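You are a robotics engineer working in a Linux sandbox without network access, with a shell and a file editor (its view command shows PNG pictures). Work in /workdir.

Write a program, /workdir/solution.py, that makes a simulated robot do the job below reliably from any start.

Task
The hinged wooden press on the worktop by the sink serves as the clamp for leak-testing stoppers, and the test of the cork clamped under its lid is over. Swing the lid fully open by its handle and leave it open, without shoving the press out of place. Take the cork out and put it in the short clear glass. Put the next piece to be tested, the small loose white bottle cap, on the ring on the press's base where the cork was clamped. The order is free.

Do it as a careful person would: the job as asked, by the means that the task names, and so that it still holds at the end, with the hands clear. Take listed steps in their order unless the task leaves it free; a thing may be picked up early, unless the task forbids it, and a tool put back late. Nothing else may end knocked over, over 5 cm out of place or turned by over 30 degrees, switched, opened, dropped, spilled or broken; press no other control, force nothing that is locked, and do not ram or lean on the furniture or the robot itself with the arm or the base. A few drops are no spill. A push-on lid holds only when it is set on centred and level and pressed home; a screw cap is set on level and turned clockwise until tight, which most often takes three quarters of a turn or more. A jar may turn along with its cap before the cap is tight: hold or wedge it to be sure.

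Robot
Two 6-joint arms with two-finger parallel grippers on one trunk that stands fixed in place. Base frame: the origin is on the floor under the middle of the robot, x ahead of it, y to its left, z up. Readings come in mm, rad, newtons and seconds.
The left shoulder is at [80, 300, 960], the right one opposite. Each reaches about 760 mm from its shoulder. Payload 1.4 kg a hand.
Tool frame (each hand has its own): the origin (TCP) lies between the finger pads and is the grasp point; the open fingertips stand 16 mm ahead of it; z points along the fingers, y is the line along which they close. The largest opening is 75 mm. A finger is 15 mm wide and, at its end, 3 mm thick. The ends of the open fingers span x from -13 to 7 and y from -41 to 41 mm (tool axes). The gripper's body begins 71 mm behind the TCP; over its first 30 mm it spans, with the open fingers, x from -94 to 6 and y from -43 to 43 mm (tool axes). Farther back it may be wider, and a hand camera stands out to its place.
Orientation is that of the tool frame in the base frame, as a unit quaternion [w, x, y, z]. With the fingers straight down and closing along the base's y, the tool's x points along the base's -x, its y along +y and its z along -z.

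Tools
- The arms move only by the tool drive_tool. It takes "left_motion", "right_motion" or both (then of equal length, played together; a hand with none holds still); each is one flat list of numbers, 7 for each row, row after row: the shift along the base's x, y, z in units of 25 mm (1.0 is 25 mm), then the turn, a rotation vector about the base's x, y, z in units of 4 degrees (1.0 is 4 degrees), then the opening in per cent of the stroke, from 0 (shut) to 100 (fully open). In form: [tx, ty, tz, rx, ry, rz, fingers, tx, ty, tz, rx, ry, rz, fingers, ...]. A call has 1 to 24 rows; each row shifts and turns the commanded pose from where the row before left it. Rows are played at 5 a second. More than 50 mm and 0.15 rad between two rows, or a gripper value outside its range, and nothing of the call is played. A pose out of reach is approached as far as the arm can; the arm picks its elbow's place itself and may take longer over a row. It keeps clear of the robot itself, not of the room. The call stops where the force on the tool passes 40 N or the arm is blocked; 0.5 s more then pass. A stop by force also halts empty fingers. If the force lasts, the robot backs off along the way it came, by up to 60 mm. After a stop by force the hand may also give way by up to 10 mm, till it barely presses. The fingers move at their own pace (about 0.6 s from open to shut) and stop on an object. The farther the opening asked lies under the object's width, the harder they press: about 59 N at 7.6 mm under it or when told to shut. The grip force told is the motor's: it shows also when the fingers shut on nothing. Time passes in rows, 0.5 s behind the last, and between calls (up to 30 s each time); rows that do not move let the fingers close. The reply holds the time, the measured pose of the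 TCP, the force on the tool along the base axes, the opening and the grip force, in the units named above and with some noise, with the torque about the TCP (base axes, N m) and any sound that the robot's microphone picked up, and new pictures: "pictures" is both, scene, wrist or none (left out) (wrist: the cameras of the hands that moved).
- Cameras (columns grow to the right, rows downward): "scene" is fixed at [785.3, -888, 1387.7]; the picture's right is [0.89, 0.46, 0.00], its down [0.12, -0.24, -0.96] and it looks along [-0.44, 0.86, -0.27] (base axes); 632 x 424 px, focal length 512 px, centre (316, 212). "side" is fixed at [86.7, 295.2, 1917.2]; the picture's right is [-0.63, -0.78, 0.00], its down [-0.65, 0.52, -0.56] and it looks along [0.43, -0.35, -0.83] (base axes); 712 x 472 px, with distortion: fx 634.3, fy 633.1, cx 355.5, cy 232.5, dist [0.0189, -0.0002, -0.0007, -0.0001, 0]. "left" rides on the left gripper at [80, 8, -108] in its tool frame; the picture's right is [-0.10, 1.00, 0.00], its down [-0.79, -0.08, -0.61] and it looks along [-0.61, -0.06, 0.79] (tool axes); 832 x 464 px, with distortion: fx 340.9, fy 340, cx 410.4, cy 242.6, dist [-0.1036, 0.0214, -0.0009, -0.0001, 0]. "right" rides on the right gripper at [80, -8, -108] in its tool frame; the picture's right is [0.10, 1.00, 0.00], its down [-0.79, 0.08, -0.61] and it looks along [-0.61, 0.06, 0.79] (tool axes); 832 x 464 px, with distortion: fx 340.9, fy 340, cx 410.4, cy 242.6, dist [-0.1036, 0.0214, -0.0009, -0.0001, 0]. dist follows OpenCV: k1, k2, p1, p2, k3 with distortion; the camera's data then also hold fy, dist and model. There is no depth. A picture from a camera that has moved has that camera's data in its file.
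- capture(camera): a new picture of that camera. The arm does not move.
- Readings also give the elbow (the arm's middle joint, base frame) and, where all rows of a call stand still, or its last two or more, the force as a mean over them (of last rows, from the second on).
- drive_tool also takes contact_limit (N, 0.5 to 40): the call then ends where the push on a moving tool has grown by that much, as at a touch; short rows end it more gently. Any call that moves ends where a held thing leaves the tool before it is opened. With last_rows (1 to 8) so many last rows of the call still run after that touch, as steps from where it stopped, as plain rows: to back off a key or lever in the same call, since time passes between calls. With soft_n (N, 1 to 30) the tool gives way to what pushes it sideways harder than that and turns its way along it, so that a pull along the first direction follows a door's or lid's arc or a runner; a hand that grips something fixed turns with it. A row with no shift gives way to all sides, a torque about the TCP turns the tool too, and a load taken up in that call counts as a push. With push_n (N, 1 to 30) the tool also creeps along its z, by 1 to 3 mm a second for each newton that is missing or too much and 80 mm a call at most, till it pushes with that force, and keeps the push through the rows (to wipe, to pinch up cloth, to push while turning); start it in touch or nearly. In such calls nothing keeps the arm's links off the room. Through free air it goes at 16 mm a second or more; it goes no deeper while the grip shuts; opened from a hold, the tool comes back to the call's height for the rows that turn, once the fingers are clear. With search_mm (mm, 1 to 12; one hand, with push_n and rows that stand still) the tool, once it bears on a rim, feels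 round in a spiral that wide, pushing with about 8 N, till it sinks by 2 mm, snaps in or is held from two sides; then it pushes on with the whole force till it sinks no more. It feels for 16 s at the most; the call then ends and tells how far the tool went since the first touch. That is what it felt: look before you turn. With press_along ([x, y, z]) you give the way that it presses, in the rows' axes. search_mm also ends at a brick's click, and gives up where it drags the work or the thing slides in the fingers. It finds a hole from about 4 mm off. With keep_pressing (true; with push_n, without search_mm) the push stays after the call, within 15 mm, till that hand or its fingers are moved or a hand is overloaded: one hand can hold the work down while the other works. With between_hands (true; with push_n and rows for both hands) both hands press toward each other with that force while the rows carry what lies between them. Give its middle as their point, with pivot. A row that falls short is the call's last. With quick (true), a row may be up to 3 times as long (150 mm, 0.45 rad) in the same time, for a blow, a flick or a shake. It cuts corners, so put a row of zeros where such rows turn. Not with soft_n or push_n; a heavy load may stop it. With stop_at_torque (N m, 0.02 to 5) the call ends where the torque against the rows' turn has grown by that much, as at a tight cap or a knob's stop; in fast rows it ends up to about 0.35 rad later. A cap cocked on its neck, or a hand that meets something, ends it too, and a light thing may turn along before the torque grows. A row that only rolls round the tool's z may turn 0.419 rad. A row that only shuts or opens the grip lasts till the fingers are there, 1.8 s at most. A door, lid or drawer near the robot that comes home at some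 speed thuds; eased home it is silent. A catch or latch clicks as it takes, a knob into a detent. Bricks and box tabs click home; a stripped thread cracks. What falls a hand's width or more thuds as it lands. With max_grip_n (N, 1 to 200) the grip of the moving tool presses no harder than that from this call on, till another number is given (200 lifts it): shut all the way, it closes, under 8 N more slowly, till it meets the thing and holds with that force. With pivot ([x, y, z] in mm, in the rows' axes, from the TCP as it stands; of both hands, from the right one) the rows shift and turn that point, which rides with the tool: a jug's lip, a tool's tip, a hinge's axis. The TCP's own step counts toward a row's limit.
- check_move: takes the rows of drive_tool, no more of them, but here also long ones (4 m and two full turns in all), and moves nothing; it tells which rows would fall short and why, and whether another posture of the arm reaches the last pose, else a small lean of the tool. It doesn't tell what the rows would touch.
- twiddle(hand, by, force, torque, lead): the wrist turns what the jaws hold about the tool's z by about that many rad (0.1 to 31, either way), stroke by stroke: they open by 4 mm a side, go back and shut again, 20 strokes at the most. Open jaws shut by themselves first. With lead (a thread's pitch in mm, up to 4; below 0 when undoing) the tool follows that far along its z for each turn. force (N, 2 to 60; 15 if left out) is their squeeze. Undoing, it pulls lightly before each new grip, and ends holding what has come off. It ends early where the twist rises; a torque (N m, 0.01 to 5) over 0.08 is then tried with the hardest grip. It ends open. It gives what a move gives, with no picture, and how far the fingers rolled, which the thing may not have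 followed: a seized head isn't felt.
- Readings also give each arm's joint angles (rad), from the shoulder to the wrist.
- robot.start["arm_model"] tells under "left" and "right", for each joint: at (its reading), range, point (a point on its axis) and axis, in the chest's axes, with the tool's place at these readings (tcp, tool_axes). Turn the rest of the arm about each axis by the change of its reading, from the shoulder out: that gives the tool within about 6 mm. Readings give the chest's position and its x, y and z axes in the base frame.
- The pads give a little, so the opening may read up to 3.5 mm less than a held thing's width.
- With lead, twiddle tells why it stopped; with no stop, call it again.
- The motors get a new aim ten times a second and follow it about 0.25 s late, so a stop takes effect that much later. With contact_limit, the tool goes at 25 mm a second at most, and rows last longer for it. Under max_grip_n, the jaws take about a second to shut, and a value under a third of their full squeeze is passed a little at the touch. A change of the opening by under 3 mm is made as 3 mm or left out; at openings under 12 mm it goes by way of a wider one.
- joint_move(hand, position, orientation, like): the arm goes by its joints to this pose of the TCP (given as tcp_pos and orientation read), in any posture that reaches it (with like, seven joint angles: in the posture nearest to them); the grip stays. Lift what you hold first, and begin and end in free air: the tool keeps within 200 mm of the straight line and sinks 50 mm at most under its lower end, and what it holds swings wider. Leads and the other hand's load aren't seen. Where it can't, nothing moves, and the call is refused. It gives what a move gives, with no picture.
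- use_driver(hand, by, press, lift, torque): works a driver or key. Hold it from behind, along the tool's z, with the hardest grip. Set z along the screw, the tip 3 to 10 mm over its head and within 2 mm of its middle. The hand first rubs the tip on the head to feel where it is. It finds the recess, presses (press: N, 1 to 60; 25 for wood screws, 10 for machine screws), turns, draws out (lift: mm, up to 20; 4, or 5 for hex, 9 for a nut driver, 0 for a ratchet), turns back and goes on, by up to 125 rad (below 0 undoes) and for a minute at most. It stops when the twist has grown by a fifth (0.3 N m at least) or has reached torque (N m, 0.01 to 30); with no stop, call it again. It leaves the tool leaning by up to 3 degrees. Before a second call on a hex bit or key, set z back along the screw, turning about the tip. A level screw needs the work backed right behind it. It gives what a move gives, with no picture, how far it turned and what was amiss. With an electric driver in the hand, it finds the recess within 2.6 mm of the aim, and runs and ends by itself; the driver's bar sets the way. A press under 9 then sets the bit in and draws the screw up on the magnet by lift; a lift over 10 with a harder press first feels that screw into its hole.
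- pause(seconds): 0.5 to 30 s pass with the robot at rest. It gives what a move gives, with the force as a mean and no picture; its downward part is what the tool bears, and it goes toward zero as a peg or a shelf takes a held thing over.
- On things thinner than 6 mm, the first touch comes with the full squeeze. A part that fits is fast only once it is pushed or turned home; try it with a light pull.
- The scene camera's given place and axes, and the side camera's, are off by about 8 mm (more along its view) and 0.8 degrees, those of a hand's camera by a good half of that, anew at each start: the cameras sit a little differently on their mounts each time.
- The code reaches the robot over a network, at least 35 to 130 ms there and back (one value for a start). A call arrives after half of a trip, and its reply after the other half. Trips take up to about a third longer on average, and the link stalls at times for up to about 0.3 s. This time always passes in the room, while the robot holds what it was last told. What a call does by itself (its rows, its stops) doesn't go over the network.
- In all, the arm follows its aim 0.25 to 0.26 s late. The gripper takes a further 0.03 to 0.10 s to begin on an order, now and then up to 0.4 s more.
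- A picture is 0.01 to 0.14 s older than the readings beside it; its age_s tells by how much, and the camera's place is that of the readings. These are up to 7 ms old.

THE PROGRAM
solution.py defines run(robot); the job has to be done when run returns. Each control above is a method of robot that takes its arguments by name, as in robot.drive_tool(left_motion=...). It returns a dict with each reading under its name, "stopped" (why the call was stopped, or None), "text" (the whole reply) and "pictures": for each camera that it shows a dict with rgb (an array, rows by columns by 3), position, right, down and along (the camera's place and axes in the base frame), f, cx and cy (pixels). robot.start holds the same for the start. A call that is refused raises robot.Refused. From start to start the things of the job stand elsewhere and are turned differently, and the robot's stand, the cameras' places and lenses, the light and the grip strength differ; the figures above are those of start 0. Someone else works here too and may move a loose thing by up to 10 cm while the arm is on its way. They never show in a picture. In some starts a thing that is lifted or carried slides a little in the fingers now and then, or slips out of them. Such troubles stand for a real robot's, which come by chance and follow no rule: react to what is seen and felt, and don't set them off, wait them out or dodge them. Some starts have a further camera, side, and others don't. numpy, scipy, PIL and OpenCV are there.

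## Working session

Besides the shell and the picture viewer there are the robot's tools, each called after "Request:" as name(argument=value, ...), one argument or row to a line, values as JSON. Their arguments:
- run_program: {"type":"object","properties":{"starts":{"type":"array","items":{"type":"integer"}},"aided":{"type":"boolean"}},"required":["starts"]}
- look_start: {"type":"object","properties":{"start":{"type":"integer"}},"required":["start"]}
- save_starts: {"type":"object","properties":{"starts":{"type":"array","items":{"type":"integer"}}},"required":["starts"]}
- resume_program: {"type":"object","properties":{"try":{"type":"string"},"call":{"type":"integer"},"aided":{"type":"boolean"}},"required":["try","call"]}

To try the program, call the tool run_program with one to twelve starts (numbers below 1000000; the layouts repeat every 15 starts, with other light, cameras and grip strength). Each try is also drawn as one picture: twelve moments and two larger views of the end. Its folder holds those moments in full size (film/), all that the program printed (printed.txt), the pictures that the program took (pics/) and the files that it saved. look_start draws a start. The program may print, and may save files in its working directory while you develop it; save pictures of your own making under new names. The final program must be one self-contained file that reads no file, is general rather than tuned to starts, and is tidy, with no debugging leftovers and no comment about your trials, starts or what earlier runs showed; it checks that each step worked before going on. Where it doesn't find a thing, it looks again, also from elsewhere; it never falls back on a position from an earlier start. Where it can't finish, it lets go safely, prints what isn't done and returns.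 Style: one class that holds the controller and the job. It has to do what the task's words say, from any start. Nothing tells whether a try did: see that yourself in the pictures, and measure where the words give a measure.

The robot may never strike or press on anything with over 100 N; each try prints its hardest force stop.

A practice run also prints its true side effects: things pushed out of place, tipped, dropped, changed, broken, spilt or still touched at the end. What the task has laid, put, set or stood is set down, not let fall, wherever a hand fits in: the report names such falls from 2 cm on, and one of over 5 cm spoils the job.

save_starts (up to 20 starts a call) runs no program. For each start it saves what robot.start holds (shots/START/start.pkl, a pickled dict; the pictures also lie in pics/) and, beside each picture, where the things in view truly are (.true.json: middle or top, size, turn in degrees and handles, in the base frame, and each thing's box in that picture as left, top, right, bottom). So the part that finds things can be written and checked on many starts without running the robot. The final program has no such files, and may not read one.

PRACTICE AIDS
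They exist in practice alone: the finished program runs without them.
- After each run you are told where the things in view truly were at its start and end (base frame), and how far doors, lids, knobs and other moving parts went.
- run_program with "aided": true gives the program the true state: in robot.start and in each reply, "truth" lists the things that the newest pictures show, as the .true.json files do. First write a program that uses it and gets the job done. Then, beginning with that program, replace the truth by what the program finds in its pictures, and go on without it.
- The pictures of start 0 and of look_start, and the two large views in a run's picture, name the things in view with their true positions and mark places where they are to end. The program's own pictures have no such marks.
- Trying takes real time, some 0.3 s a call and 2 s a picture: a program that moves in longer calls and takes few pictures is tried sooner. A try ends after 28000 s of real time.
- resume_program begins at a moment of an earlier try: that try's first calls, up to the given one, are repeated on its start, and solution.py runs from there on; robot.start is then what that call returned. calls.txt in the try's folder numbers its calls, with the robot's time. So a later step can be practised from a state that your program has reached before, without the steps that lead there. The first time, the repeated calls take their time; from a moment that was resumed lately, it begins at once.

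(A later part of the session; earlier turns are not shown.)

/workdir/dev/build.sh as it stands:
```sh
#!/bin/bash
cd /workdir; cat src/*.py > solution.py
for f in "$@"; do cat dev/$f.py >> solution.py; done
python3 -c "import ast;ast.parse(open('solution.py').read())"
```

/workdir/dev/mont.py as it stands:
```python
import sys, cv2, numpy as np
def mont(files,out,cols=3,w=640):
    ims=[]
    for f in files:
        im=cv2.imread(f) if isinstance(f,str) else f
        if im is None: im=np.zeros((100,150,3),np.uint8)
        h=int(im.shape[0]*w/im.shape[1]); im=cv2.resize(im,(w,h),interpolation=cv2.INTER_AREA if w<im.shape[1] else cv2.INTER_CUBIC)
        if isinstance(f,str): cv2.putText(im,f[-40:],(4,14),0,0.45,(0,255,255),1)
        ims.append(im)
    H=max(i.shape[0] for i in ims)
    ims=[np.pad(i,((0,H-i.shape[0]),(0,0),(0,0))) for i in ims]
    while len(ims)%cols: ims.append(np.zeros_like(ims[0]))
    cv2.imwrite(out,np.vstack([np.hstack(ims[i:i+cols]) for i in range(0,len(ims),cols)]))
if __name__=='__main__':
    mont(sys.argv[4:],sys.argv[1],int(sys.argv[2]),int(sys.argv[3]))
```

```bash
cd /workdir; sed -n 330,640p src/d_job.py; cat dev/wrap.py; cat dev/summ.py; cat dev/lib.py
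```

```text
    def watch_press(self, hand, angles=()):
        """A hand's view of the press, which has to be in sight."""
        view = self.look(hand)
        if not self.sight_press(view, angles):
            raise PressLost("the press is not where it was")
        return view

    def supports(self, view, thing):
        """The heights that a thing may rest on, each with a test of places in plain view there."""
        def in_the_open(places):
            return np.all([ray_span(self.press @ frame, box, view.eye, places) > 1
                           for frame, box in press_boxes(self.lid)], 0)

        def on_worktop(places):
            inside = np.all((places[:, :2] > WORK_AREA[0]) & (places[:, :2] < WORK_AREA[1]), 1)
            feet = places * (1, 1, 0) + Z * (WORKTOP + 10)
            beside = box_distance(self.press, BOARD, feet) > thing.foot_radius - 8
            return inside & beside & in_the_open(places)

        def on_board(places):
            x, y, _ = to_frame(self.press, places).T
            return (x > BOARD[0][0] + 12) & (x < BOARD[1][0]) & (np.abs(y) < BOARD[1][1])

        board_free = thing is not GLASS and self.lid > 90
        return [(WORKTOP, on_worktop)] + [(WORKTOP + BOARD[1][2], on_board)] * board_free

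    @staticmethod
    def looks_like(thing, match):
        if match.score < GOOD_THING or match.seen < 0.55:
            return False
        brown = match.view.brownness(to_world(match.frame, grid(*[(-4, 4)] * 3))).mean()
        return thing is GLASS or (brown > 0.4) == (thing is CORK)

    def sight(self, view, thing, attitudes=(np.eye(3),)):
        """Bring a thing's pose up to date, near where it was or else anywhere in the picture."""
        def guesses():
            if thing in self.places:
                yield [self.places[thing]]
            for attitude in attitudes:
                yield [frame for height, admits in self.supports(view, thing) for frame in
                       view.scan_round(thing, attitude, height + half_height(thing, attitude), admits)]

        shape = partial(round_outline, thing)
        for frames in guesses():
            matches = [view.settle(shape, frame, view.doubt(6, 8), 2) for frame in frames]
            matches = [match for match in matches if self.looks_like(thing, match)]
            if matches:
                match = max(matches, key=lambda match: match.score)
                self.places[thing] = match.frame
                return match
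        return None

    def track(self, view, thing):
        """Sight a thing that the hand is closing in on; it must still be about where it was."""
        before = self.places[thing][:3, 3]
        match = self.sight(view, thing)
        if not match:
            self.hints[thing] = self.places.pop(thing)[:3, 3]
            raise Setback(f"the {thing.name} is not where it was")
        if np.linalg.norm(match.frame[:3, 3] - before) > 25:
            raise Setback(f"the {thing.name} stands elsewhere")
        return match

    def turn_to(self, spot, height=125):
        """Bring a hand's camera to bear on a spot, and return that hand."""
        hands = [self.hold.hand] if self.hold else HANDS
        plan = self.best([self.plan_look(hand, spot, height) for hand in hands], "look there")
        self.opening[plan.hand] = 0 if self.hold else STROKE
        self.travel(plan.hand, plan.path[0])
        return plan.hand

    def locate(self, thing):
        """Search the worktop for a thing whose place is not known."""
        attitudes = [np.eye(3)]
        if thing is not GLASS:
            attitudes += list(about(Z, np.arange(0, 180, 22.5)) @ about(Y, 90))
        for spot in search_spots(self.hints.get(thing)):
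            if thing not in self.places:
                self.sight(self.observe(self.turn_to(spot)), thing, attitudes)
        if thing not in self.places:
            raise Setback(f"the {thing.name} is not to be seen")

    def sight_hold(self, view):
        """Bring the held thing's pose in the fingers up to date."""
        match = view.settle(partial(round_outline, self.hold.thing), view.tool @ self.hold.frame,
                            np.array([6, 6, 6, 3, 3, 4, 0]))
        if match.score > GOOD_THING:
            frame = np.linalg.inv(view.tool) @ view.camera @ np.linalg.inv(match.view.camera) @ match.frame
            self.hold = self.hold._replace(frame=frame)
        return match

    def view_glass(self):
        """Look at the glass from close by, and search for it if it is no longer there."""
        for _ in range(3):
            self.locate(GLASS)
            with contextlib.suppress(Setback):
                return self.track(self.observe(self.turn_to(self.places[GLASS][:3, 3])), GLASS)
        raise Setback("the glass is not to be seen from close by")

    def cork_in_glass(self):
        match = self.view_glass()
        floor = grid(*[np.arange(-24, 25, 2)] * 2, [GLASS_FLOOR + 11 - GLASS.height / 2])
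        floor = floor[np.linalg.norm(floor[:, :2], axis=1) < 24]
        return np.mean(match.view.brownness(floor + match.frame[:3, 3]) > 0.5) > 0.12

    def ring(self):
        return to_world(self.press, RING)

    def on_ring(self, thing, within):
        if thing not in self.places:
            return False
        x, y, z = to_frame(self.press, self.places[thing][:3, 3]) - RING
        return np.hypot(x, y) < within and z > 0

    # ---- handling ----

    def swing(self, plan):
        """Take the handle with a grip light enough to slide on it, and lead the lid over."""
        hand = plan.hand
        self.opening[hand] = HANDLE_OPENING
        self.travel(hand, backed(self.press @ plan.path[0], 75))
        try:
            self.watch_press(hand)
            path = self.best([self.plan_swing(hand)], "swing the lid").path
            for back in (60, 25, 0):
                if back < 60:
                    self.watch_press(hand)
                self.glide(hand, backed(self.press @ path[0], back))
            self.glide(hand, self.press @ path[0], within=3)
            self.grip(hand, 0, max_grip_n=HANDLE_GRIP)
            if not self.lead_handle(hand, self.press @ path):
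                self.lead_handle(hand, self.press @ path[::-1])
                raise PressLost("the lid did not come along")
            self.lid = LID_OPEN
        finally:
            self.grip(hand, 70, max_grip_n=200)  # the far finger eases the lid onto its stop
            self.glide(hand, backed(self.tool(hand), 60))

    def lead_handle(self, hand, path):
        """Follow the handle's path from where the hand is; tell whether it got to the end."""
        for _ in range(3):
            if self.reading[f"{hand}_opening"] < 10:
                break
            node = np.argmin(np.linalg.norm(path[:-1, :3, 3] - self.tool(hand)[:3, 3], axis=1))
            with contextlib.suppress(Setback):
                self.steer(hand, self.arms[hand].solve(path[node + 1:])[0], 22)
                return True
        return False

    def pick(self, thing, plan):
        hand, axes = plan.hand, plan.path[-1, :3, :3]
        self.opening[hand] = PICK_OPENING
        self.travel(hand, plan.path[0])
        try:
            for back in (45, 18, 0, 0):
                self.track(self.observe(hand) if back else self.look(hand), thing)
                self.glide(hand, backed(self.grasp(thing, axes), back), within=None if back else 3)
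            width = self.grip(hand, 0, max_grip_n=CARRY_GRIP)
            if not 12 < width < 38:
                self.grip(hand, PICK_OPENING)
                raise Setback(f"the fingers missed the {thing.name}")
            frame = np.linalg.inv(self.tool(hand)) @ self.places.pop(thing)
            frame[1, 3] = 0  # the fingers centre it
            self.hold = Hold(hand, thing, frame, width)
        finally:
            self.glide(hand, backed(self.tool(hand), 70))

    def let_go(self, gap):
        hold, self.hold = self.hold, None
        self.hints[hold.thing] = self.tool(hold.hand)[:3, 3]
        self.grip(hold.hand, hold.width + gap)

    def set_down(self, spot):
        """Rest the held thing on a spot that is given in the press's frame."""
        hand, thing = self.hold.hand, self.hold.thing
        plan = self.best([self.plan_set_down(self.hold, to_world(self.press, spot))], "set it down there")
        axes = plan.path[-1, :3, :3]
        self.travel(hand, plan.path[0])
        try:
            for back in (35, 14, -1):
                self.sight_hold(self.watch_press(hand))
                goal = backed(self.rest_pose(self.hold, to_world(self.press, spot), axes), back)
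                self.glide(hand, goal)
            self.glide(hand, goal, within=3)
            self.let_go(14)
            self.places[thing] = pose(place=to_world(self.press, spot) + Z * thing.height / 2)
        finally:
            self.glide(hand, backed(self.tool(hand), 60))

    def lower_into_glass(self):
        hand, width = self.hold.hand, self.hold.width
        plan = self.best([self.plan_into_glass(self.hold)], "reach into the glass")
        goal = shifted(plan.path[-1], -self.places[GLASS][:3, 3])
        self.travel(hand, plan.path[0])
        try:
            for above in (plan.path[0, 2, 3] - plan.path[-1, 2, 3] - 15, 25, 10):
                view = self.look(hand)
                self.sight_hold(view)
                self.track(view, GLASS)
                self.glide(hand, shifted(goal, self.places[GLASS][:3, 3] + Z * above))
            self.glide(hand, shifted(goal, self.places[GLASS][:3, 3]), within=2.5)
            self.let_go(3.5)
            self.grip(hand, width)  # fingers that bear on the wall would lift the glass
        finally:
            here = self.tool(hand)
            self.glide(hand, shifted(here, Z * (plan.path[0, 2, 3] - here[2, 3])))

    def fetch(self, thing):
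        """Get a thing into a hand that can deliver it, if need be by way of the other hand."""
        if self.hold:
            return
        self.locate(thing)
        plan = min((self.plan_fetch(hand, thing) for hand in HANDS), key=lambda plan: plan.cost)
        if np.isfinite(plan.cost):
            return self.pick(thing, plan)
        plan = min((self.plan_pick(hand, thing, 40) for hand in HANDS), key=lambda plan: plan.cost)
        if np.isinf(plan.cost):
            self.hints[thing] = self.places.pop(thing)[:3, 3]
            raise Setback(f"no hand can take the {thing.name}")
        self.pick(thing, plan)
        self.set_down(SPARE_SPOT)
        raise Setback(f"the {thing.name} is now on the press's base, for the other hand")

    # ---- the job ----

    def survey(self):
        for hand in HANDS:
            self.park(hand)
        self.find_press()
        for hand in HANDS:
            view = self.observe(hand)
            for thing in (GLASS, CAP):
                if thing not in self.places:
                    self.sight(view, thing)
        self.locate(GLASS)

    def open_lid(self):
        if self.lid < LID_OPEN:
            self.swing(self.best([self.plan_swing(hand) for hand in HANDS], "swing the lid"))
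        self.watch_press(self.turn_to(self.ring()), (LID_ON_CORK, LID_OPEN - 12, LID_OPEN))
        if self.lid < LID_OPEN:
            raise Setback("the lid is not fully open")
        self.places[CORK] = pose(place=self.ring() + Z * CORK.height / 2)

    def move_cork(self):
        if self.hold:
            self.locate(GLASS)
        elif CORK in self.places:
            self.view_glass()
        elif self.cork_in_glass():
            return
        self.fetch(CORK)
        self.lower_into_glass()
        if not self.cork_in_glass():
            raise Setback("the cork is not in the glass")

    def move_cap(self):
        if self.on_ring(CORK, 35):
            raise Setback("the cork is still on the ring")
        if not self.hold:
            self.locate(CAP)
        if not self.on_ring(CAP, 12):
            self.fetch(CAP)
            self.set_down(RING)
        self.track(self.watch_press(self.turn_to(self.ring())), CAP)
        if not self.on_ring(CAP, 12):
            raise Setback("the cap is not on the ring")

    def free_hands(self):
        if self.hold:
            self.set_down(SPARE_SPOT)

    def withdraw(self):
        if self.working:
            self.park(self.working)

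    def attempt(self, step):
        """Try a step till it works; tell whether it did."""
        press_lost = False
        for _ in range(ATTEMPTS):
            try:
                if press_lost:
                    self.find_press()
                step()
                return True
            except (Setback, self.robot.Refused) as why:
                print(f"Setback: {why}")
                press_lost = isinstance(why, PressLost)
        return False

    def run(self):
        opened = self.attempt(self.survey) and self.attempt(self.open_lid)
        undone = [] if opened else ["the lid is not open"]
        for step, lack in ((self.move_cork, "the cork is not in the glass"),
                           (self.move_cap, "the cap is not on the ring")):
            if not (opened and not self.hold and self.attempt(step)):
                undone.append(lack)
                self.attempt(self.free_hands)
        if not self.attempt(self.withdraw):
            undone.append("a hand is not drawn back")
        print("Not done: " + "; ".join(undone) if undone else "Done.")


def run(robot):
    Job(robot).run()


# ---- development logging ----
import pickle, traceback, time as _time
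np.set_printoptions(precision=1, suppress=True, linewidth=200)
_LOG, _EV, _TXT = [], [], []
def _say(*a): _TXT.append(' '.join(str(x) for x in a))
class _Rec:
    def __init__(s, r):
        s.r = r; s.start = r.start; s.Refused = r.Refused; s.truth = {}; s.said = {}; s.note('start', {}, r.start)
    def note(s, n, k, r):
        r2 = dict(r)
        if r.get('pictures'):
            r2['pictures'] = {c: {**p, 'rgb': cv2.imencode('.png', np.ascontiguousarray(p['rgb']))[1]} for c, p in r['pictures'].items()}
        _LOG.append((n, k, r2))
        for t in r.get('truth') or []:
            if t['name'] in ('bottle cork', 'lid', 'rum glass', 'plantain press', 'plantain press lid') and t['centre'][0] < 820: s.truth[t['name']] = t
    def news(s):
        now = {a: (t['centre'], t.get('now', t.get('tilt'))) for a, t in s.truth.items()}
        out = {a: v for a, v in now.items() if s.said.get(a) != v}; s.said = now; return out or ''
    def __getattr__(s, n):
        def f(**k):
            r = getattr(s.r, n)(**k); s.note(n, k, r)
            if n == 'drive_tool':
                h = 'left' if 'left_motion' in k else 'right'
                _say(f"#{len(_LOG)-1} t{r['time_s']:.1f} {h} rows {len(k[h+'_motion'])//7} pos {r[h+'_tcp_pos']} F {r[h+'_ft_force']} open {r[h+'_opening']} {r[h+'_grip_force']}", r['stopped'] or '', [v for a, v in r.items() if 'reach' in a or 'sound' in a or 'heard' in a] or '')
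            elif n == 'capture': _say(f"#{len(_LOG)-1} capture {k['camera']}", s.news())
            return r
        return f
def _spy(name, show):
    old = getattr(Job, name)
    def new(self, *a, **k):
        t = _time.process_time()
        try: out = old(self, *a, **k)
        except Setback as e:
            _say('   ', name, 'SETBACK', e); raise
        _say('   ', name, show(self, out, *a), f'[{_time.process_time()-t:.1f}s]'); return out
    setattr(Job, name, new)
def _m(kind, m, extra=None):
    if not m: return f'{kind} none'
    _EV.append((m.view.index, kind, extra, m.frame, m.view.camera, m.score))
    return f'{kind} #{m.view.index} score {m.score:.2f} seen {m.seen:.2f} at {m.frame[:3,3]} up {m.frame[2,2]:.1f} yaw {bearing(m.frame[:3,0]):.1f}'
def _p(s, p, *a):
    g = p.path[-1]
    return f'{p.hand} cost {p.cost:.2f} goal {g[:3,3]} lean {np.degrees(np.arccos(-g[2,2])):.0f} head {bearing(g[:3,2]):.0f}'
_look = Job.look
def _look2(self, c):
    v = _look(self, c); v.index = len(_LOG) - 1
    if c in HANDS: _note(self, v)
    return v
def _note(s, v): _EV.append((v.index, 'view', s.reading[v.hand + '_opening'], v.tool, v.camera, (v.unsure, s.press, s.lid, {k.name: f for k, f in s.places.items()}, s.hold and (s.hold.thing.name, s.hold.frame))))
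def _sp(s, m, v, *a):
    _note(s, v); return _m('press', m, s.lid) + f' lid {s.lid} offs {s.arms[v.hand].offsets}'
Job.look = _look2
_spy('sight', lambda s, m, v, t, *a: _m(t.name, m))
_spy('sight_press', _sp)
_spy('spot_press', lambda s, m, v, a: _m('press', m, a))
_spy('sight_hold', lambda s, m, v: _m(s.hold.thing.name, m) + f' in tool {s.hold.frame[:3,3]} axis {s.hold.frame[:3,2]*10}')
_spy('cork_in_glass', lambda s, r: r)
for _n in ('plan_pick', 'plan_set_down', 'plan_into_glass', 'plan_look', 'plan_swing'): _spy(_n, _p)
_glide = Job.glide
def _glide2(self, hand, goal, within=None):
    _glide(self, hand, goal, within); _TXT[-1] += f' err {self.tool(hand)[:3,3] - goal[:3,3]}'
Job.glide = _glide2
def run(robot):
    job = None
    try:
        job = Job(_Rec(robot)); job.run()
        print('mount', np.round(list(job.mount_score.values()), 2) * 100, 'time', job.reading['time_s'], 'calls', len(_LOG))
    except Exception:
        print(traceback.format_exc()[-1500:])
    finally:
        pickle.dump((_LOG, _EV), open('log.pkl', 'wb')); open('trace.txt', 'w').write('\n'.join(_TXT) + '\n')
from lib import *
import re
for d in sorted(sum([glob.glob(f'/workdir/runs/{a}*') for a in sys.argv[1:]],[])):
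    name=d.split('/')[-1]; L,E=pickle.load(open(d+'/log.pkl','rb')); T={}
    for n,k,r in L:
        for t in r.get('truth') or []:
            if t.get('centre',[999])[0]<820: T[t['name']]=t
    tr=open(d+'/trace.txt').read()
    def lo(p):
        v=[float(x) for x in re.findall(p+r' #\d+ score (\S+)',tr)]; return f'{min(v):.2f}/{np.median(v):.2f}' if v else '-'
    errs=np.array([[float(x) for x in m.split()] for m in re.findall(r'err \[([^\]]*)\]',tr)])
    s=f"{name} spot {lo('spot_press press')}({tr.count('spot_press press none')}) press {lo('sight_press press')}({tr.count('sight_press press none')}) glass {lo('sight glass')}({tr.count('glass none')}) cork {lo('sight cork')}({tr.count('cork none')}) cap {lo('sight cap')}({tr.count('cap none')}) hold {lo('sight_hold [a-z]*')} errz {errs[:,2].min()},{errs[:,2].max()}"
    if 'bottle cork' in T: s+=f" cork-glass {np.subtract(T['bottle cork']['centre'],T['rum glass']['centre'])}"
    print(s)
import sys, glob, pickle, json, time
src=''.join(open(f).read() for f in sorted(glob.glob('/workdir/src/*.py')))
exec(compile(src,'src','exec'))
from mont import mont
from functools import partial
np.set_printoptions(precision=1,suppress=True,linewidth=170)
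def qmat(q): return Rotation.from_quat([*q[1:],q[0]]).as_matrix()
def pics(run):
    out=[]; last={}
    for i,(tag,r) in enumerate(pickle.load(open(f'/workdir/runs/{run}/log.pkl','rb'))):
        last.update(r)
        for c,p in r.get('pictures',{}).items(): out.append((i,c,p,dict(last)))
    return out
def mk(c,p,l,fix=None):
    if c not in HANDS: return View(p)
    v=View(p); v.tool=pose(qmat(l[c+'_orientation']),l[c+'_tcp_pos']); v.opening=l[c+'_opening']
    if fix is not None:
        v.camera=v.tool@fix[c]@np.linalg.inv(v.tool)@v.camera; v.mask_fingers(v.opening)
    return v
def calib(v):
    m=v.settle(lambda e:finger_outline(v.opening),v.tool,np.array([.3,.3,.3,4,4,4,0]))
    return np.linalg.inv(m.frame)@m.view.camera@np.linalg.inv(v.camera)@v.tool,m
def draw(m,shape,gam=.7,im=None):
    v=m.view
    if im is None: im=np.ascontiguousarray((255*(v.rgb[...,::-1]/255)**gam).astype(np.uint8))
    o,_=v.visible(shape,m.frame)
    if len(o.kinds):
        q,n=v.trace(o,m.frame); off,st=v.edges(q,n,o.kinds,1); g=np.minimum(st,1)**2*np.exp(-(off/1.5)**2)
        for a,k in zip(q,g): cv2.circle(im,tuple(np.int32(a+.5)),1,(0,255,0) if k>.4 else (0,0,255),-1)
    return im
PT=pose(turn(Z*210),(677,56,920))
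class Run:
    def __init__(s,name):
        s.dir=glob.glob(f'/workdir/runs/{name}*')[0]; s.log,s.ev=pickle.load(open(s.dir+'/log.pkl','rb')); s.views={e[0]:e for e in s.ev if e[1]=='view'}
        s.caps=[i for i,(n,k,r) in enumerate(s.log) if n=='capture']
    def cam(s,i): return s.log[i][1]['camera']
    def view(s,i):
        p=dict(s.log[i][2]['pictures'][s.cam(i)]); p['rgb']=cv2.imdecode(p['rgb'],1); v=View(p)
        if i in s.views:
            _,_,v.opening,v.tool,v.camera,v.state=s.views[i]; v.mask_fingers(v.opening); v.hand=s.cam(i)
            v.unsure=v.state[0] if isinstance(v.state,tuple) else np.array([4,2,2,2.])
        return v
    def truth(s,i):
        T={}
        for n,k,r in s.log[:i+1]:
            for t in r.get('truth') or []:
                if t.get('centre',[999])[0]<820: T[t['name']]=t
        return T
    def pic(s,i):
        v=s.view(i); im=np.ascontiguousarray((255*(v.rgb[...,::-1]/255)**.7).astype(np.uint8)); txt=f'{s.dir[-12:]} #{i}'
        for j,kind,extra,f,c,sc in s.ev:
            if j==i and kind!='view':
                w=copy.copy(v); w.camera=c; sh=partial(press_outline,extra) if kind=='press' else partial(round_outline,THING[kind])
                draw(Match(f,w,sc,1),sh,im=im); txt+=f' {kind} {sc:.2f}'
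        cv2.putText(im,txt,(4,455 if im.shape[0]>460 else 20),0,.7,(0,255,255),2); return im
THING=dict(cork=CORK,cap=CAP,glass=GLASS); TN={'bottle cork':CORK,'lid':CAP,'rum glass':GLASS}
```

```bash
cd /workdir/dev; python3 summ.py 013; python3 summ.py 012; ls ../runs; ls ../runs/$(ls ../runs | tail -1)
```

```text
013_start18 spot 0.70/0.72(0) press 0.67/0.73(0) glass 0.72/0.77(0) cork 0.86/0.90(0) cap 0.76/0.81(1) hold 0.82/0.87 errz -7.0,2.9 cork-glass [-13.   2. -14.]
013_start24 spot 0.75/0.75(0) press 0.64/0.72(0) glass 0.67/0.77(0) cork 0.83/0.91(0) cap 0.76/0.80(1) hold 0.67/0.85 errz -16.3,4.9 cork-glass [-13.   3. -14.]
013_start25 spot 0.78/0.79(0) press 0.64/0.73(0) glass 0.67/0.74(0) cork 0.90/0.92(0) cap 0.75/0.82(1) hold 0.85/0.95 errz -4.7,4.1 cork-glass [ -1.   1. -14.]
013_start27 spot 0.73/0.74(0) press 0.65/0.72(0) glass 0.73/0.81(0) cork 0.87/0.90(0) cap 0.73/0.79(1) hold 0.86/0.95 errz -4.4,2.0 cork-glass [-14.   1. -14.]
012_start16 spot 0.77/0.80(0) press 0.65/0.74(0) glass 0.61/0.77(0) cork 0.78/0.87(0) cap 0.75/0.77(1) hold 0.91/0.93 errz -4.1,2.0 cork-glass [ -5.   1. -14.]
012_start17 spot 0.74/0.74(1) press 0.64/0.71(0) glass 0.69/0.74(0) cork 0.86/0.91(0) cap 0.72/0.82(1) hold 0.87/0.94 errz -4.4,2.6 cork-glass [  5.  -1. -14.]
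012_start18 spot 0.70/0.71(0) press 0.64/0.73(0) glass 0.71/0.79(0) cork 0.74/0.89(0) cap 0.75/0.81(1) hold 0.59/0.91 errz -9.2,55.6 cork-glass [-16.  -2. -14.]
012_start20 spot 0.73/0.77(0) press 0.68/0.73(0) glass 0.69/0.73(0) cork 0.82/0.91(0) cap 0.72/0.80(1) hold 0.81/0.86 errz -4.4,16.0 cork-glass [ -1.   0. -14.]
012_start21 spot 0.75/0.79(0) press 0.60/0.73(0) glass 0.70/0.77(0) cork 0.90/0.92(0) cap 0.77/0.86(1) hold 0.78/0.85 errz -6.9,1.6 cork-glass [-13.   5. -14.]
012_start23 spot 0.73/0.75(0) press 0.58/0.72(0) glass 0.77/0.81(0) cork 0.91/0.92(0) cap 0.67/0.72(1) hold 0.72/0.94 errz -6.0,1.9 cork-glass [ -5.   0. -14.]
002_start0
003_start4
004_start4
005_start5
006_start4
007_start0
007_start12
007_start4
008_start4
009_start4
009_start7
010_start0
010_start12
010_start7
011_start7
012_start16
012_start17
012_start18
012_start20
012_start21
012_start23
013_start18
013_start24
013_start25
013_start27
calls.txt
film
film.png
log.pkl
pics
printed.txt
solution.py
trace.txt
```

```bash
cd /workdir; dev/build.sh wrap; cat dev/tr.sh; cat runs/013_start27/printed.txt
```

```text
#!/bin/bash
# tr.sh run from to
awk -v a=${2:-0} -v b=${3:-9999} '/^#/{n=substr($1,2)+0} n>=a&&n<=b' /workdir/runs/$1/trace.txt | grep -v plan_look | sed 's/plantain //g; s/\.0\b//g; s/; the commanded.*//; s/ \[0\.[0-9]s\]//' | cut -c1-${4:-170}
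Done.
mount [88. 91.] time 110.6 calls 73
```

Request:
run_program(
  starts=[100,101,102,103,104,105,106,107,108,109,110,111],
)

```text
start 100: the program ran to its end; ended at 116 s after 72 calls; force stops 0; side effects: none; picture: runs/014_start100/film.png
truly, at the start (base frame, mm): plantain press lid middle [591.0, 6.0, 994.0], turned to 14.5 degrees (shut 0.0, open 112.0); bottle cork middle [597.0, 10.0, 963.0], turned -90.0 degrees; rum glass middle [524.0, 213.0, 958.0], turned -177.0 degrees; lid middle [520.0, -250.0, 928.0], turned -90.0 degrees; ring on the plantain press top [597.0, 10.0, 948.0], turned 120.0 degrees; cutlery cupboard left drawer middle [519.0, 230.0, 765.0], slid to 0.0 (shut 0.0, open 420.0); plantain press middle [562.0, -11.0, 948.0], turned -60.0 degrees
truly, at the end (base frame, mm): plantain press lid middle [720.0, 81.0, 1050.0], turned to 112.0 degrees (shut 0.0, open 112.0); bottle cork middle [526.0, 212.0, 944.0], turned -72.0 degrees; rum glass middle [524.0, 213.0, 958.0], turned -177.0 degrees; lid middle [595.0, 10.0, 956.0], turned -69.0 degrees; ring on the plantain press top [597.0, 10.0, 948.0], turned 120.0 degrees; plantain press middle [562.0, -10.0, 948.0], turned -60.0 degrees; cutlery cupboard left drawer middle [519.0, 230.0, 765.0], slid to 0.0 (shut 0.0, open 420.0); cutlery cupboard right drawer middle [519.0, -214.0, 765.0], slid to 0.0 (shut 0.0, open 420.0)
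truly, parts that move: plantain press lid turns from 0 (shut) to 112 (open) degrees: 14.5 at the start, 14.5 to 112 on the way, 112 at the end; cutlery cupboard left drawer slides from 0 (shut) to 420 (open) mm: 0 at the start, 0 to 0 on the way, 0 at the end; cutlery cupboard right drawer slides from 0 (shut) to 420 (open) mm: 0 at the start, 0 to 0 on the way, 0 at the end; spray bottle trigger turns from 0 (shut) to 20 (open) degrees: -0 at the start, -0 to -0 on the way, -0 at the end
Done.
mount [82. 94.] time 115.7 calls 73

start 101: the program ran to its end; ended at 126 s after 79 calls; force stops 0; side effects: none; picture: runs/014_start101/film.png
truly, at the start (base frame, mm): plantain press lid middle [591.0, 6.0, 994.0], turned to 14.5 degrees (shut 0.0, open 112.0); bottle cork middle [597.0, 10.0, 963.0], turned -90.0 degrees; rum glass middle [441.0, 224.0, 958.0], turned 109.0 degrees; lid middle [520.0, -250.0, 928.0], turned -90.0 degrees; ring on the plantain press top [597.0, 10.0, 948.0], turned 120.0 degrees; cutlery cupboard left drawer middle [519.0, 230.0, 765.0], slid to 0.0 (shut 0.0, open 420.0); plantain press middle [562.0, -11.0, 948.0], turned -60.0 degrees
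truly, at the end (base frame, mm): plantain press lid middle [720.0, 81.0, 1050.0], turned to 112.0 degrees (shut 0.0, open 112.0); rum glass middle [441.0, 224.0, 958.0], turned 109.0 degrees; lid middle [596.0, 11.0, 956.0], turned -69.0 degrees; ring on the plantain press top [597.0, 10.0, 948.0], turned 120.0 degrees; cutlery cupboard left drawer middle [519.0, 230.0, 765.0], slid to 0.0 (shut 0.0, open 420.0); plantain press middle [562.0, -11.0, 948.0], turned -60.0 degrees; cutlery cupboard right drawer middle [519.0, -214.0, 765.0], slid to 0.0 (shut 0.0, open 420.0)
truly, parts that move: plantain press lid turns from 0 (shut) to 112 (open) degrees: 14.5 at the start, 14.5 to 112 on the way, 112 at the end; cutlery cupboard left drawer slides from 0 (shut) to 420 (open) mm: 0 at the start, 0 to 0 on the way, 0 at the end; cutlery cupboard right drawer slides from 0 (shut) to 420 (open) mm: 0 at the start, 0 to 0 on the way, 0 at the end; spray bottle trigger turns from 0 (shut) to 20 (open) degrees: -0 at the start, -0 to -0 on the way, -0 at the end
Done.
mount [91. 94.] time 125.5 calls 80

start 102: the program ran to its end; ended at 143 s after 79 calls; force stops 0; side effects: none; picture: runs/014_start102/film.png
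truly, at the start (base frame, mm): plantain press lid middle [591.0, 56.0, 994.0], turned to 14.5 degrees (shut 0.0, open 112.0); bottle cork middle [597.0, 60.0, 963.0], turned -90.0 degrees; rum glass middle [387.0, 273.0, 958.0], turned 32.0 degrees; lid middle [520.0, -200.0, 928.0], turned -90.0 degrees; ring on the plantain press top [597.0, 60.0, 948.0], turned 120.0 degrees; cutlery cupboard left drawer middle [519.0, 280.0, 765.0], slid to 0.0 (shut 0.0, open 420.0); plantain press middle [562.0, 39.0, 948.0], turned -60.0 degrees
truly, at the end (base frame, mm): plantain press lid middle [720.0, 131.0, 1050.0], turned to 112.0 degrees (shut 0.0, open 112.0); rum glass middle [387.0, 273.0, 958.0], turned 32.0 degrees; lid middle [598.0, 59.0, 956.0], turned -68.0 degrees; ring on the plantain press top [597.0, 60.0, 948.0], turned 120.0 degrees; plantain press middle [562.0, 40.0, 948.0], turned -60.0 degrees; cutlery cupboard left drawer middle [519.0, 280.0, 765.0], slid to 0.0 (shut 0.0, open 420.0); cutlery cupboard right drawer middle [519.0, -164.0, 765.0], slid to 0.0 (shut 0.0, open 420.0)
truly, parts that move: plantain press lid turns from 0 (shut) to 112 (open) degrees: 14.5 at the start, 14.5 to 112 on the way, 112 at the end; cutlery cupboard left drawer slides from 0 (shut) to 420 (open) mm: 0 at the start, 0 to 0 on the way, 0 at the end; cutlery cupboard right drawer slides from 0 (shut) to 420 (open) mm: 0 at the start, 0 to 0 on the way, 0 at the end; spray bottle trigger turns from 0 (shut) to 20 (open) degrees: -0 at the start, -0 to -0 on the way, -0 at the end
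Setback: the cork stands elsewhere
Done.
mount [85. 93.] time 142.6 calls 80

start 103: the program ran to its end; ended at 119 s after 71 calls; force stops 0; side effects: none; picture: runs/014_start103/film.png
truly, at the start (base frame, mm): plantain press lid middle [591.0, 6.0, 994.0], turned to 14.5 degrees (shut 0.0, open 112.0); bottle cork middle [597.0, 10.0, 963.0], turned -90.0 degrees; rum glass middle [386.0, 262.0, 958.0], turned 63.0 degrees; lid middle [520.0, -250.0, 928.0], turned -90.0 degrees; ring on the plantain press top [597.0, 10.0, 948.0], turned 120.0 degrees; cutlery cupboard left drawer middle [519.0, 230.0, 765.0], slid to 0.0 (shut 0.0, open 420.0); plantain press middle [562.0, -11.0, 948.0], turned -60.0 degrees
truly, at the end (base frame, mm): plantain press lid middle [720.0, 81.0, 1050.0], turned to 112.0 degrees (shut 0.0, open 112.0); rum glass middle [386.0, 262.0, 958.0], turned 63.0 degrees; lid middle [597.0, 10.0, 956.0], turned -70.0 degrees; ring on the plantain press top [597.0, 10.0, 948.0], turned 120.0 degrees; plantain press middle [562.0, -11.0, 948.0], turned -60.0 degrees; cutlery cupboard left drawer middle [519.0, 230.0, 765.0], slid to 0.0 (shut 0.0, open 420.0); cutlery cupboard right drawer middle [519.0, -214.0, 765.0], slid to 0.0 (shut 0.0, open 420.0)
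truly, parts that move: plantain press lid turns from 0 (shut) to 112 (open) degrees: 14.5 at the start, 14.5 to 112 on the way, 112 at the end; cutlery cupboard left drawer slides from 0 (shut) to 420 (open) mm: 0 at the start, 0 to 0 on the way, 0 at the end; cutlery cupboard right drawer slides from 0 (shut) to 420 (open) mm: 0 at the start, 0 to 0 on the way, 0 at the end; spray bottle trigger turns from 0 (shut) to 20 (open) degrees: -0 at the start, -0 to -0 on the way, -0 at the end
Done.
mount [92. 91.] time 118.8 calls 72

start 104: the program ran to its end; ended at 126 s after 76 calls; force stops 0; side effects: none; picture: runs/014_start104/film.png
truly, at the start (base frame, mm): plantain press lid middle [591.0, 6.0, 994.0], turned to 14.5 degrees (shut 0.0, open 112.0); bottle cork middle [597.0, 10.0, 963.0], turned -90.0 degrees; rum glass middle [561.0, 257.0, 958.0], turned 0.0 degrees; lid middle [520.0, -250.0, 928.0], turned -90.0 degrees; ring on the plantain press top [597.0, 10.0, 948.0], turned 120.0 degrees; cutlery cupboard left drawer middle [519.0, 230.0, 765.0], slid to 0.0 (shut 0.0, open 420.0); plantain press middle [562.0, -11.0, 948.0], turned -60.0 degrees
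truly, at the end (base frame, mm): plantain press lid middle [720.0, 81.0, 1050.0], turned to 112.0 degrees (shut 0.0, open 112.0); rum glass middle [561.0, 257.0, 958.0], turned 0.0 degrees; lid middle [597.0, 11.0, 956.0], turned -67.0 degrees; ring on the plantain press top [597.0, 10.0, 948.0], turned 120.0 degrees; cutlery cupboard left drawer middle [519.0, 230.0, 765.0], slid to 0.0 (shut 0.0, open 420.0); plantain press middle [562.0, -11.0, 948.0], turned -60.0 degrees; cutlery cupboard right drawer middle [519.0, -214.0, 765.0], slid to 0.0 (shut 0.0, open 420.0)
truly, parts that move: plantain press lid turns from 0 (shut) to 112 (open) degrees: 14.5 at the start, 14.5 to 112 on the way, 112 at the end; cutlery cupboard left drawer slides from 0 (shut) to 420 (open) mm: 0 at the start, 0 to 0 on the way, 0 at the end; cutlery cupboard right drawer slides from 0 (shut) to 420 (open) mm: 0 at the start, 0 to 0 on the way, 0 at the end; spray bottle trigger turns from 0 (shut) to 20 (open) degrees: -0 at the start, -0 to -0 on the way, -0 at the end
Done.
mount [79. 91.] time 126.3 calls 77

start 105: the program ran to its end; ended at 117 s after 73 calls; force stops 0; side effects: none; picture: runs/014_start105/film.png
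truly, at the start (base frame, mm): plantain press lid middle [591.0, 6.0, 994.0], turned to 14.5 degrees (shut 0.0, open 112.0); bottle cork middle [597.0, 10.0, 963.0], turned -90.0 degrees; rum glass middle [385.0, 236.0, 958.0], turned -137.0 degrees; lid middle [520.0, -250.0, 928.0], turned -90.0 degrees; ring on the plantain press top [597.0, 10.0, 948.0], turned 120.0 degrees; cutlery cupboard left drawer middle [519.0, 230.0, 765.0], slid to 0.0 (shut 0.0, open 420.0); plantain press middle [562.0, -11.0, 948.0], turned -60.0 degrees
truly, at the end (base frame, mm): plantain press lid middle [720.0, 81.0, 1050.0], turned to 112.0 degrees (shut 0.0, open 112.0); rum glass middle [385.0, 236.0, 958.0], turned -137.0 degrees; lid middle [596.0, 9.0, 956.0], turned -71.0 degrees; ring on the plantain press top [597.0, 10.0, 948.0], turned 120.0 degrees; cutlery cupboard left drawer middle [519.0, 230.0, 765.0], slid to 0.0 (shut 0.0, open 420.0); plantain press middle [562.0, -10.0, 948.0], turned -60.0 degrees; cutlery cupboard right drawer middle [519.0, -214.0, 765.0], slid to 0.0 (shut 0.0, open 420.0)
truly, parts that move: plantain press lid turns from 0 (shut) to 112 (open) degrees: 14.5 at the start, 14.5 to 112 on the way, 112 at the end; cutlery cupboard left drawer slides from 0 (shut) to 420 (open) mm: 0 at the start, 0 to 0 on the way, 0 at the end; cutlery cupboard right drawer slides from 0 (shut) to 420 (open) mm: 0 at the start, 0 to 0 on the way, 0 at the end; spray bottle trigger turns from 0 (shut) to 20 (open) degrees: -0 at the start, -0 to -0 on the way, -0 at the end
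Done.
mount [85. 93.] time 116.5 calls 74

start 106: the program ran to its end; ended at 119 s after 75 calls; force stops 0; side effects: none; picture: runs/014_start106/film.png
truly, at the start (base frame, mm): plantain press lid middle [591.0, 6.0, 994.0], turned to 14.5 degrees (shut 0.0, open 112.0); bottle cork middle [597.0, 10.0, 963.0], turned -90.0 degrees; rum glass middle [495.0, 265.0, 958.0], turned -39.0 degrees; lid middle [520.0, -250.0, 928.0], turned -90.0 degrees; ring on the plantain press top [597.0, 10.0, 948.0], turned 120.0 degrees; cutlery cupboard left drawer middle [519.0, 230.0, 765.0], slid to 0.0 (shut 0.0, open 420.0); plantain press middle [562.0, -11.0, 948.0], turned -60.0 degrees
truly, at the end (base frame, mm): plantain press lid middle [720.0, 81.0, 1050.0], turned to 112.0 degrees (shut 0.0, open 112.0); bottle cork middle [495.0, 264.0, 944.0], turned -69.0 degrees; rum glass middle [497.0, 265.0, 958.0], turned -43.0 degrees; lid middle [597.0, 10.0, 956.0], turned -66.0 degrees; ring on the plantain press top [597.0, 10.0, 948.0], turned 120.0 degrees; cutlery cupboard left drawer middle [519.0, 230.0, 765.0], slid to 0.0 (shut 0.0, open 420.0); plantain press middle [562.0, -10.0, 948.0], turned -60.0 degrees
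truly, parts that move: plantain press lid turns from 0 (shut) to 112 (open) degrees: 14.5 at the start, 14.5 to 112 on the way, 112 at the end; cutlery cupboard left drawer slides from 0 (shut) to 420 (open) mm: 0 at the start, 0 to 0 on the way, 0 at the end; cutlery cupboard right drawer slides from 0 (shut) to 420 (open) mm: 0 at the start, 0 to 0 on the way, 0 at the end; spray bottle trigger turns from 0 (shut) to 20 (open) degrees: -0 at the start, -0 to -0 on the way, -0 at the end
Done.
mount [88. 94.] time 118.7 calls 76

start 107: the program ran to its end; ended at 124 s after 78 calls; force stops 0; side effects: none; picture: runs/014_start107/film.png
truly, at the start (base frame, mm): plantain press lid middle [591.0, 6.0, 994.0], turned to 14.5 degrees (shut 0.0, open 112.0); bottle cork middle [597.0, 10.0, 963.0], turned -90.0 degrees; rum glass middle [531.0, 257.0, 958.0], turned -16.0 degrees; lid middle [520.0, -250.0, 928.0], turned -90.0 degrees; ring on the plantain press top [597.0, 10.0, 948.0], turned 120.0 degrees; cutlery cupboard left drawer middle [519.0, 230.0, 765.0], slid to 0.0 (shut 0.0, open 420.0); plantain press middle [562.0, -11.0, 948.0], turned -60.0 degrees
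truly, at the end (base frame, mm): plantain press lid middle [720.0, 81.0, 1050.0], turned to 112.0 degrees (shut 0.0, open 112.0); bottle cork middle [532.0, 256.0, 944.0], turned -67.0 degrees; rum glass middle [531.0, 257.0, 958.0], turned -17.0 degrees; lid middle [596.0, 9.0, 956.0], turned -69.0 degrees; ring on the plantain press top [597.0, 10.0, 948.0], turned 120.0 degrees; plantain press middle [562.0, -10.0, 948.0], turned -60.0 degrees; cutlery cupboard left drawer middle [519.0, 230.0, 765.0], slid to 0.0 (shut 0.0, open 420.0); cutlery cupboard right drawer middle [519.0, -214.0, 765.0], slid to 0.0 (shut 0.0, open 420.0)
truly, parts that move: plantain press lid turns from 0 (shut) to 112 (open) degrees: 14.5 at the start, 14.5 to 112 on the way, 112 at the end; cutlery cupboard left drawer slides from 0 (shut) to 420 (open) mm: 0 at the start, 0 to 0 on the way, 0 at the end; cutlery cupboard right drawer slides from 0 (shut) to 420 (open) mm: 0 at the start, 0 to 0 on the way, 0 at the end; spray bottle trigger turns from 0 (shut) to 20 (open) degrees: -0 at the start, -0 to -0 on the way, -0 at the end
Done.
mount [89. 90.] time 123.5 calls 79

start 108: the program ran to its end; ended at 119 s after 71 calls; force stops 0; side effects: none; picture: runs/014_start108/film.png
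truly, at the start (base frame, mm): plantain press lid middle [591.0, 6.0, 994.0], turned to 14.5 degrees (shut 0.0, open 112.0); bottle cork middle [597.0, 10.0, 963.0], turned -90.0 degrees; rum glass middle [379.0, 270.0, 958.0], turned -54.0 degrees; lid middle [520.0, -250.0, 928.0], turned -90.0 degrees; ring on the plantain press top [597.0, 10.0, 948.0], turned 120.0 degrees; cutlery cupboard left drawer middle [519.0, 230.0, 765.0], slid to 0.0 (shut 0.0, open 420.0); plantain press middle [562.0, -11.0, 948.0], turned -60.0 degrees
truly, at the end (base frame, mm): plantain press lid middle [720.0, 81.0, 1050.0], turned to 112.0 degrees (shut 0.0, open 112.0); rum glass middle [379.0, 270.0, 958.0], turned -54.0 degrees; lid middle [598.0, 9.0, 956.0], turned -66.0 degrees; ring on the plantain press top [597.0, 10.0, 948.0], turned 120.0 degrees; plantain press middle [562.0, -11.0, 948.0], turned -60.0 degrees; cutlery cupboard right drawer middle [519.0, -214.0, 765.0], slid to 0.0 (shut 0.0, open 420.0); cutlery cupboard left drawer middle [519.0, 230.0, 765.0], slid to 0.0 (shut 0.0, open 420.0)
truly, parts that move: plantain press lid turns from 0 (shut) to 112 (open) degrees: 14.5 at the start, 14.5 to 112 on the way, 112 at the end; cutlery cupboard left drawer slides from 0 (shut) to 420 (open) mm: 0 at the start, 0 to 0 on the way, 0 at the end; cutlery cupboard right drawer slides from 0 (shut) to 420 (open) mm: 0 at the start, 0 to 0 on the way, 0 at the end; spray bottle trigger turns from 0 (shut) to 20 (open) degrees: -0 at the start, -0 to -0 on the way, -0 at the end
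Done.
mount [89. 94.] time 118.9 calls 72

start 109: the program ran to its end; ended at 123 s after 78 calls; force stops 0; side effects: none; picture: runs/014_start109/film.png
truly, at the start (base frame, mm): plantain press lid middle [591.0, 6.0, 994.0], turned to 14.5 degrees (shut 0.0, open 112.0); bottle cork middle [597.0, 10.0, 963.0], turned -90.0 degrees; rum glass middle [427.0, 268.0, 958.0], turned -54.0 degrees; lid middle [520.0, -250.0, 928.0], turned -90.0 degrees; ring on the plantain press top [597.0, 10.0, 948.0], turned 120.0 degrees; cutlery cupboard left drawer middle [519.0, 230.0, 765.0], slid to 0.0 (shut 0.0, open 420.0); plantain press middle [562.0, -11.0, 948.0], turned -60.0 degrees
truly, at the end (base frame, mm): plantain press lid middle [720.0, 81.0, 1050.0], turned to 112.0 degrees (shut 0.0, open 112.0); rum glass middle [429.0, 268.0, 958.0], turned -54.0 degrees; lid middle [598.0, 12.0, 956.0], turned -69.0 degrees; ring on the plantain press top [597.0, 10.0, 948.0], turned 120.0 degrees; plantain press middle [562.0, -10.0, 948.0], turned -60.0 degrees; cutlery cupboard left drawer middle [519.0, 230.0, 765.0], slid to 0.0 (shut 0.0, open 420.0)
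truly, parts that move: plantain press lid turns from 0 (shut) to 112 (open) degrees: 14.5 at the start, 14.5 to 112 on the way, 112 at the end; cutlery cupboard left drawer slides from 0 (shut) to 420 (open) mm: 0 at the start, 0 to 0 on the way, 0 at the end; cutlery cupboard right drawer slides from 0 (shut) to 420 (open) mm: 0 at the start, 0 to 0 on the way, 0 at the end; spray bottle trigger turns from 0 (shut) to 20 (open) degrees: -0 at the start, -0 to -0 on the way, -0 at the end
Done.
mount [85. 94.] time 122.9 calls 79

start 110: the program ran to its end; ended at 141 s after 84 calls; force stops 0; side effects: none; picture: runs/014_start110/film.png
truly, at the start (base frame, mm): plantain press lid middle [591.0, 6.0, 994.0], turned to 14.5 degrees (shut 0.0, open 112.0); bottle cork middle [597.0, 10.0, 963.0], turned -90.0 degrees; rum glass middle [491.0, 206.0, 958.0], turned -81.0 degrees; lid middle [520.0, -250.0, 928.0], turned -90.0 degrees; ring on the plantain press top [597.0, 10.0, 948.0], turned 120.0 degrees; cutlery cupboard left drawer middle [519.0, 230.0, 765.0], slid to 0.0 (shut 0.0, open 420.0); plantain press middle [562.0, -11.0, 948.0], turned -60.0 degrees
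truly, at the end (base frame, mm): plantain press lid middle [720.0, 81.0, 1050.0], turned to 112.0 degrees (shut 0.0, open 112.0); rum glass middle [491.0, 206.0, 958.0], turned -80.0 degrees; lid middle [600.0, 10.0, 956.0], turned -66.0 degrees; ring on the plantain press top [597.0, 10.0, 948.0], turned 120.0 degrees; plantain press middle [562.0, -10.0, 948.0], turned -60.0 degrees; cutlery cupboard left drawer middle [519.0, 230.0, 765.0], slid to 0.0 (shut 0.0, open 420.0)
truly, parts that move: plantain press lid turns from 0 (shut) to 112 (open) degrees: 14.5 at the start, 14.5 to 112 on the way, 112 at the end; cutlery cupboard left drawer slides from 0 (shut) to 420 (open) mm: 0 at the start, 0 to 0 on the way, 0 at the end; cutlery cupboard right drawer slides from 0 (shut) to 420 (open) mm: 0 at the start, 0 to 0 on the way, 0 at the end; spray bottle trigger turns from 0 (shut) to 20 (open) degrees: -0 at the start, -0 to -0 on the way, -0 at the end
Setback: the cork stands elsewhere
Done.
mount [81. 92.] time 141.3 calls 85

start 111: the program ran to its end; ended at 125 s after 77 calls; force stops 0; side effects: none; picture: runs/014_start111/film.png
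truly, at the start (base frame, mm): plantain press lid middle [591.0, 6.0, 994.0], turned to 14.5 degrees (shut 0.0, open 112.0); bottle cork middle [597.0, 10.0, 963.0], turned -90.0 degrees; rum glass middle [423.0, 195.0, 958.0], turned 72.0 degrees; lid middle [520.0, -250.0, 928.0], turned -90.0 degrees; ring on the plantain press top [597.0, 10.0, 948.0], turned 120.0 degrees; cutlery cupboard left drawer middle [519.0, 230.0, 765.0], slid to 0.0 (shut 0.0, open 420.0); plantain press middle [562.0, -11.0, 948.0], turned -60.0 degrees
truly, at the end (base frame, mm): plantain press lid middle [720.0, 81.0, 1050.0], turned to 112.0 degrees (shut 0.0, open 112.0); bottle cork middle [517.0, 155.0, 944.0], turned -80.0 degrees; rum glass middle [512.0, 155.0, 958.0], turned 70.0 degrees; lid middle [598.0, 11.0, 956.0], turned -66.0 degrees; ring on the plantain press top [597.0, 10.0, 948.0], turned 120.0 degrees; plantain press middle [562.0, -11.0, 948.0], turned -60.0 degrees; cutlery cupboard left drawer middle [519.0, 230.0, 765.0], slid to 0.0 (shut 0.0, open 420.0)
truly, parts that move: plantain press lid turns from 0 (shut) to 112 (open) degrees: 14.5 at the start, 14.5 to 112 on the way, 112 at the end; cutlery cupboard left drawer slides from 0 (shut) to 420 (open) mm: 0 at the start, 0 to 0 on the way, 0 at the end; cutlery cupboard right drawer slides from 0 (shut) to 420 (open) mm: 0 at the start, 0 to 0 on the way, 0 at the end; spray bottle trigger turns from 0 (shut) to 20 (open) degrees: -0 at the start, -0 to -0 on the way, -0 at the end
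Done.
mount [89. 93.] time 124.6 calls 78
```

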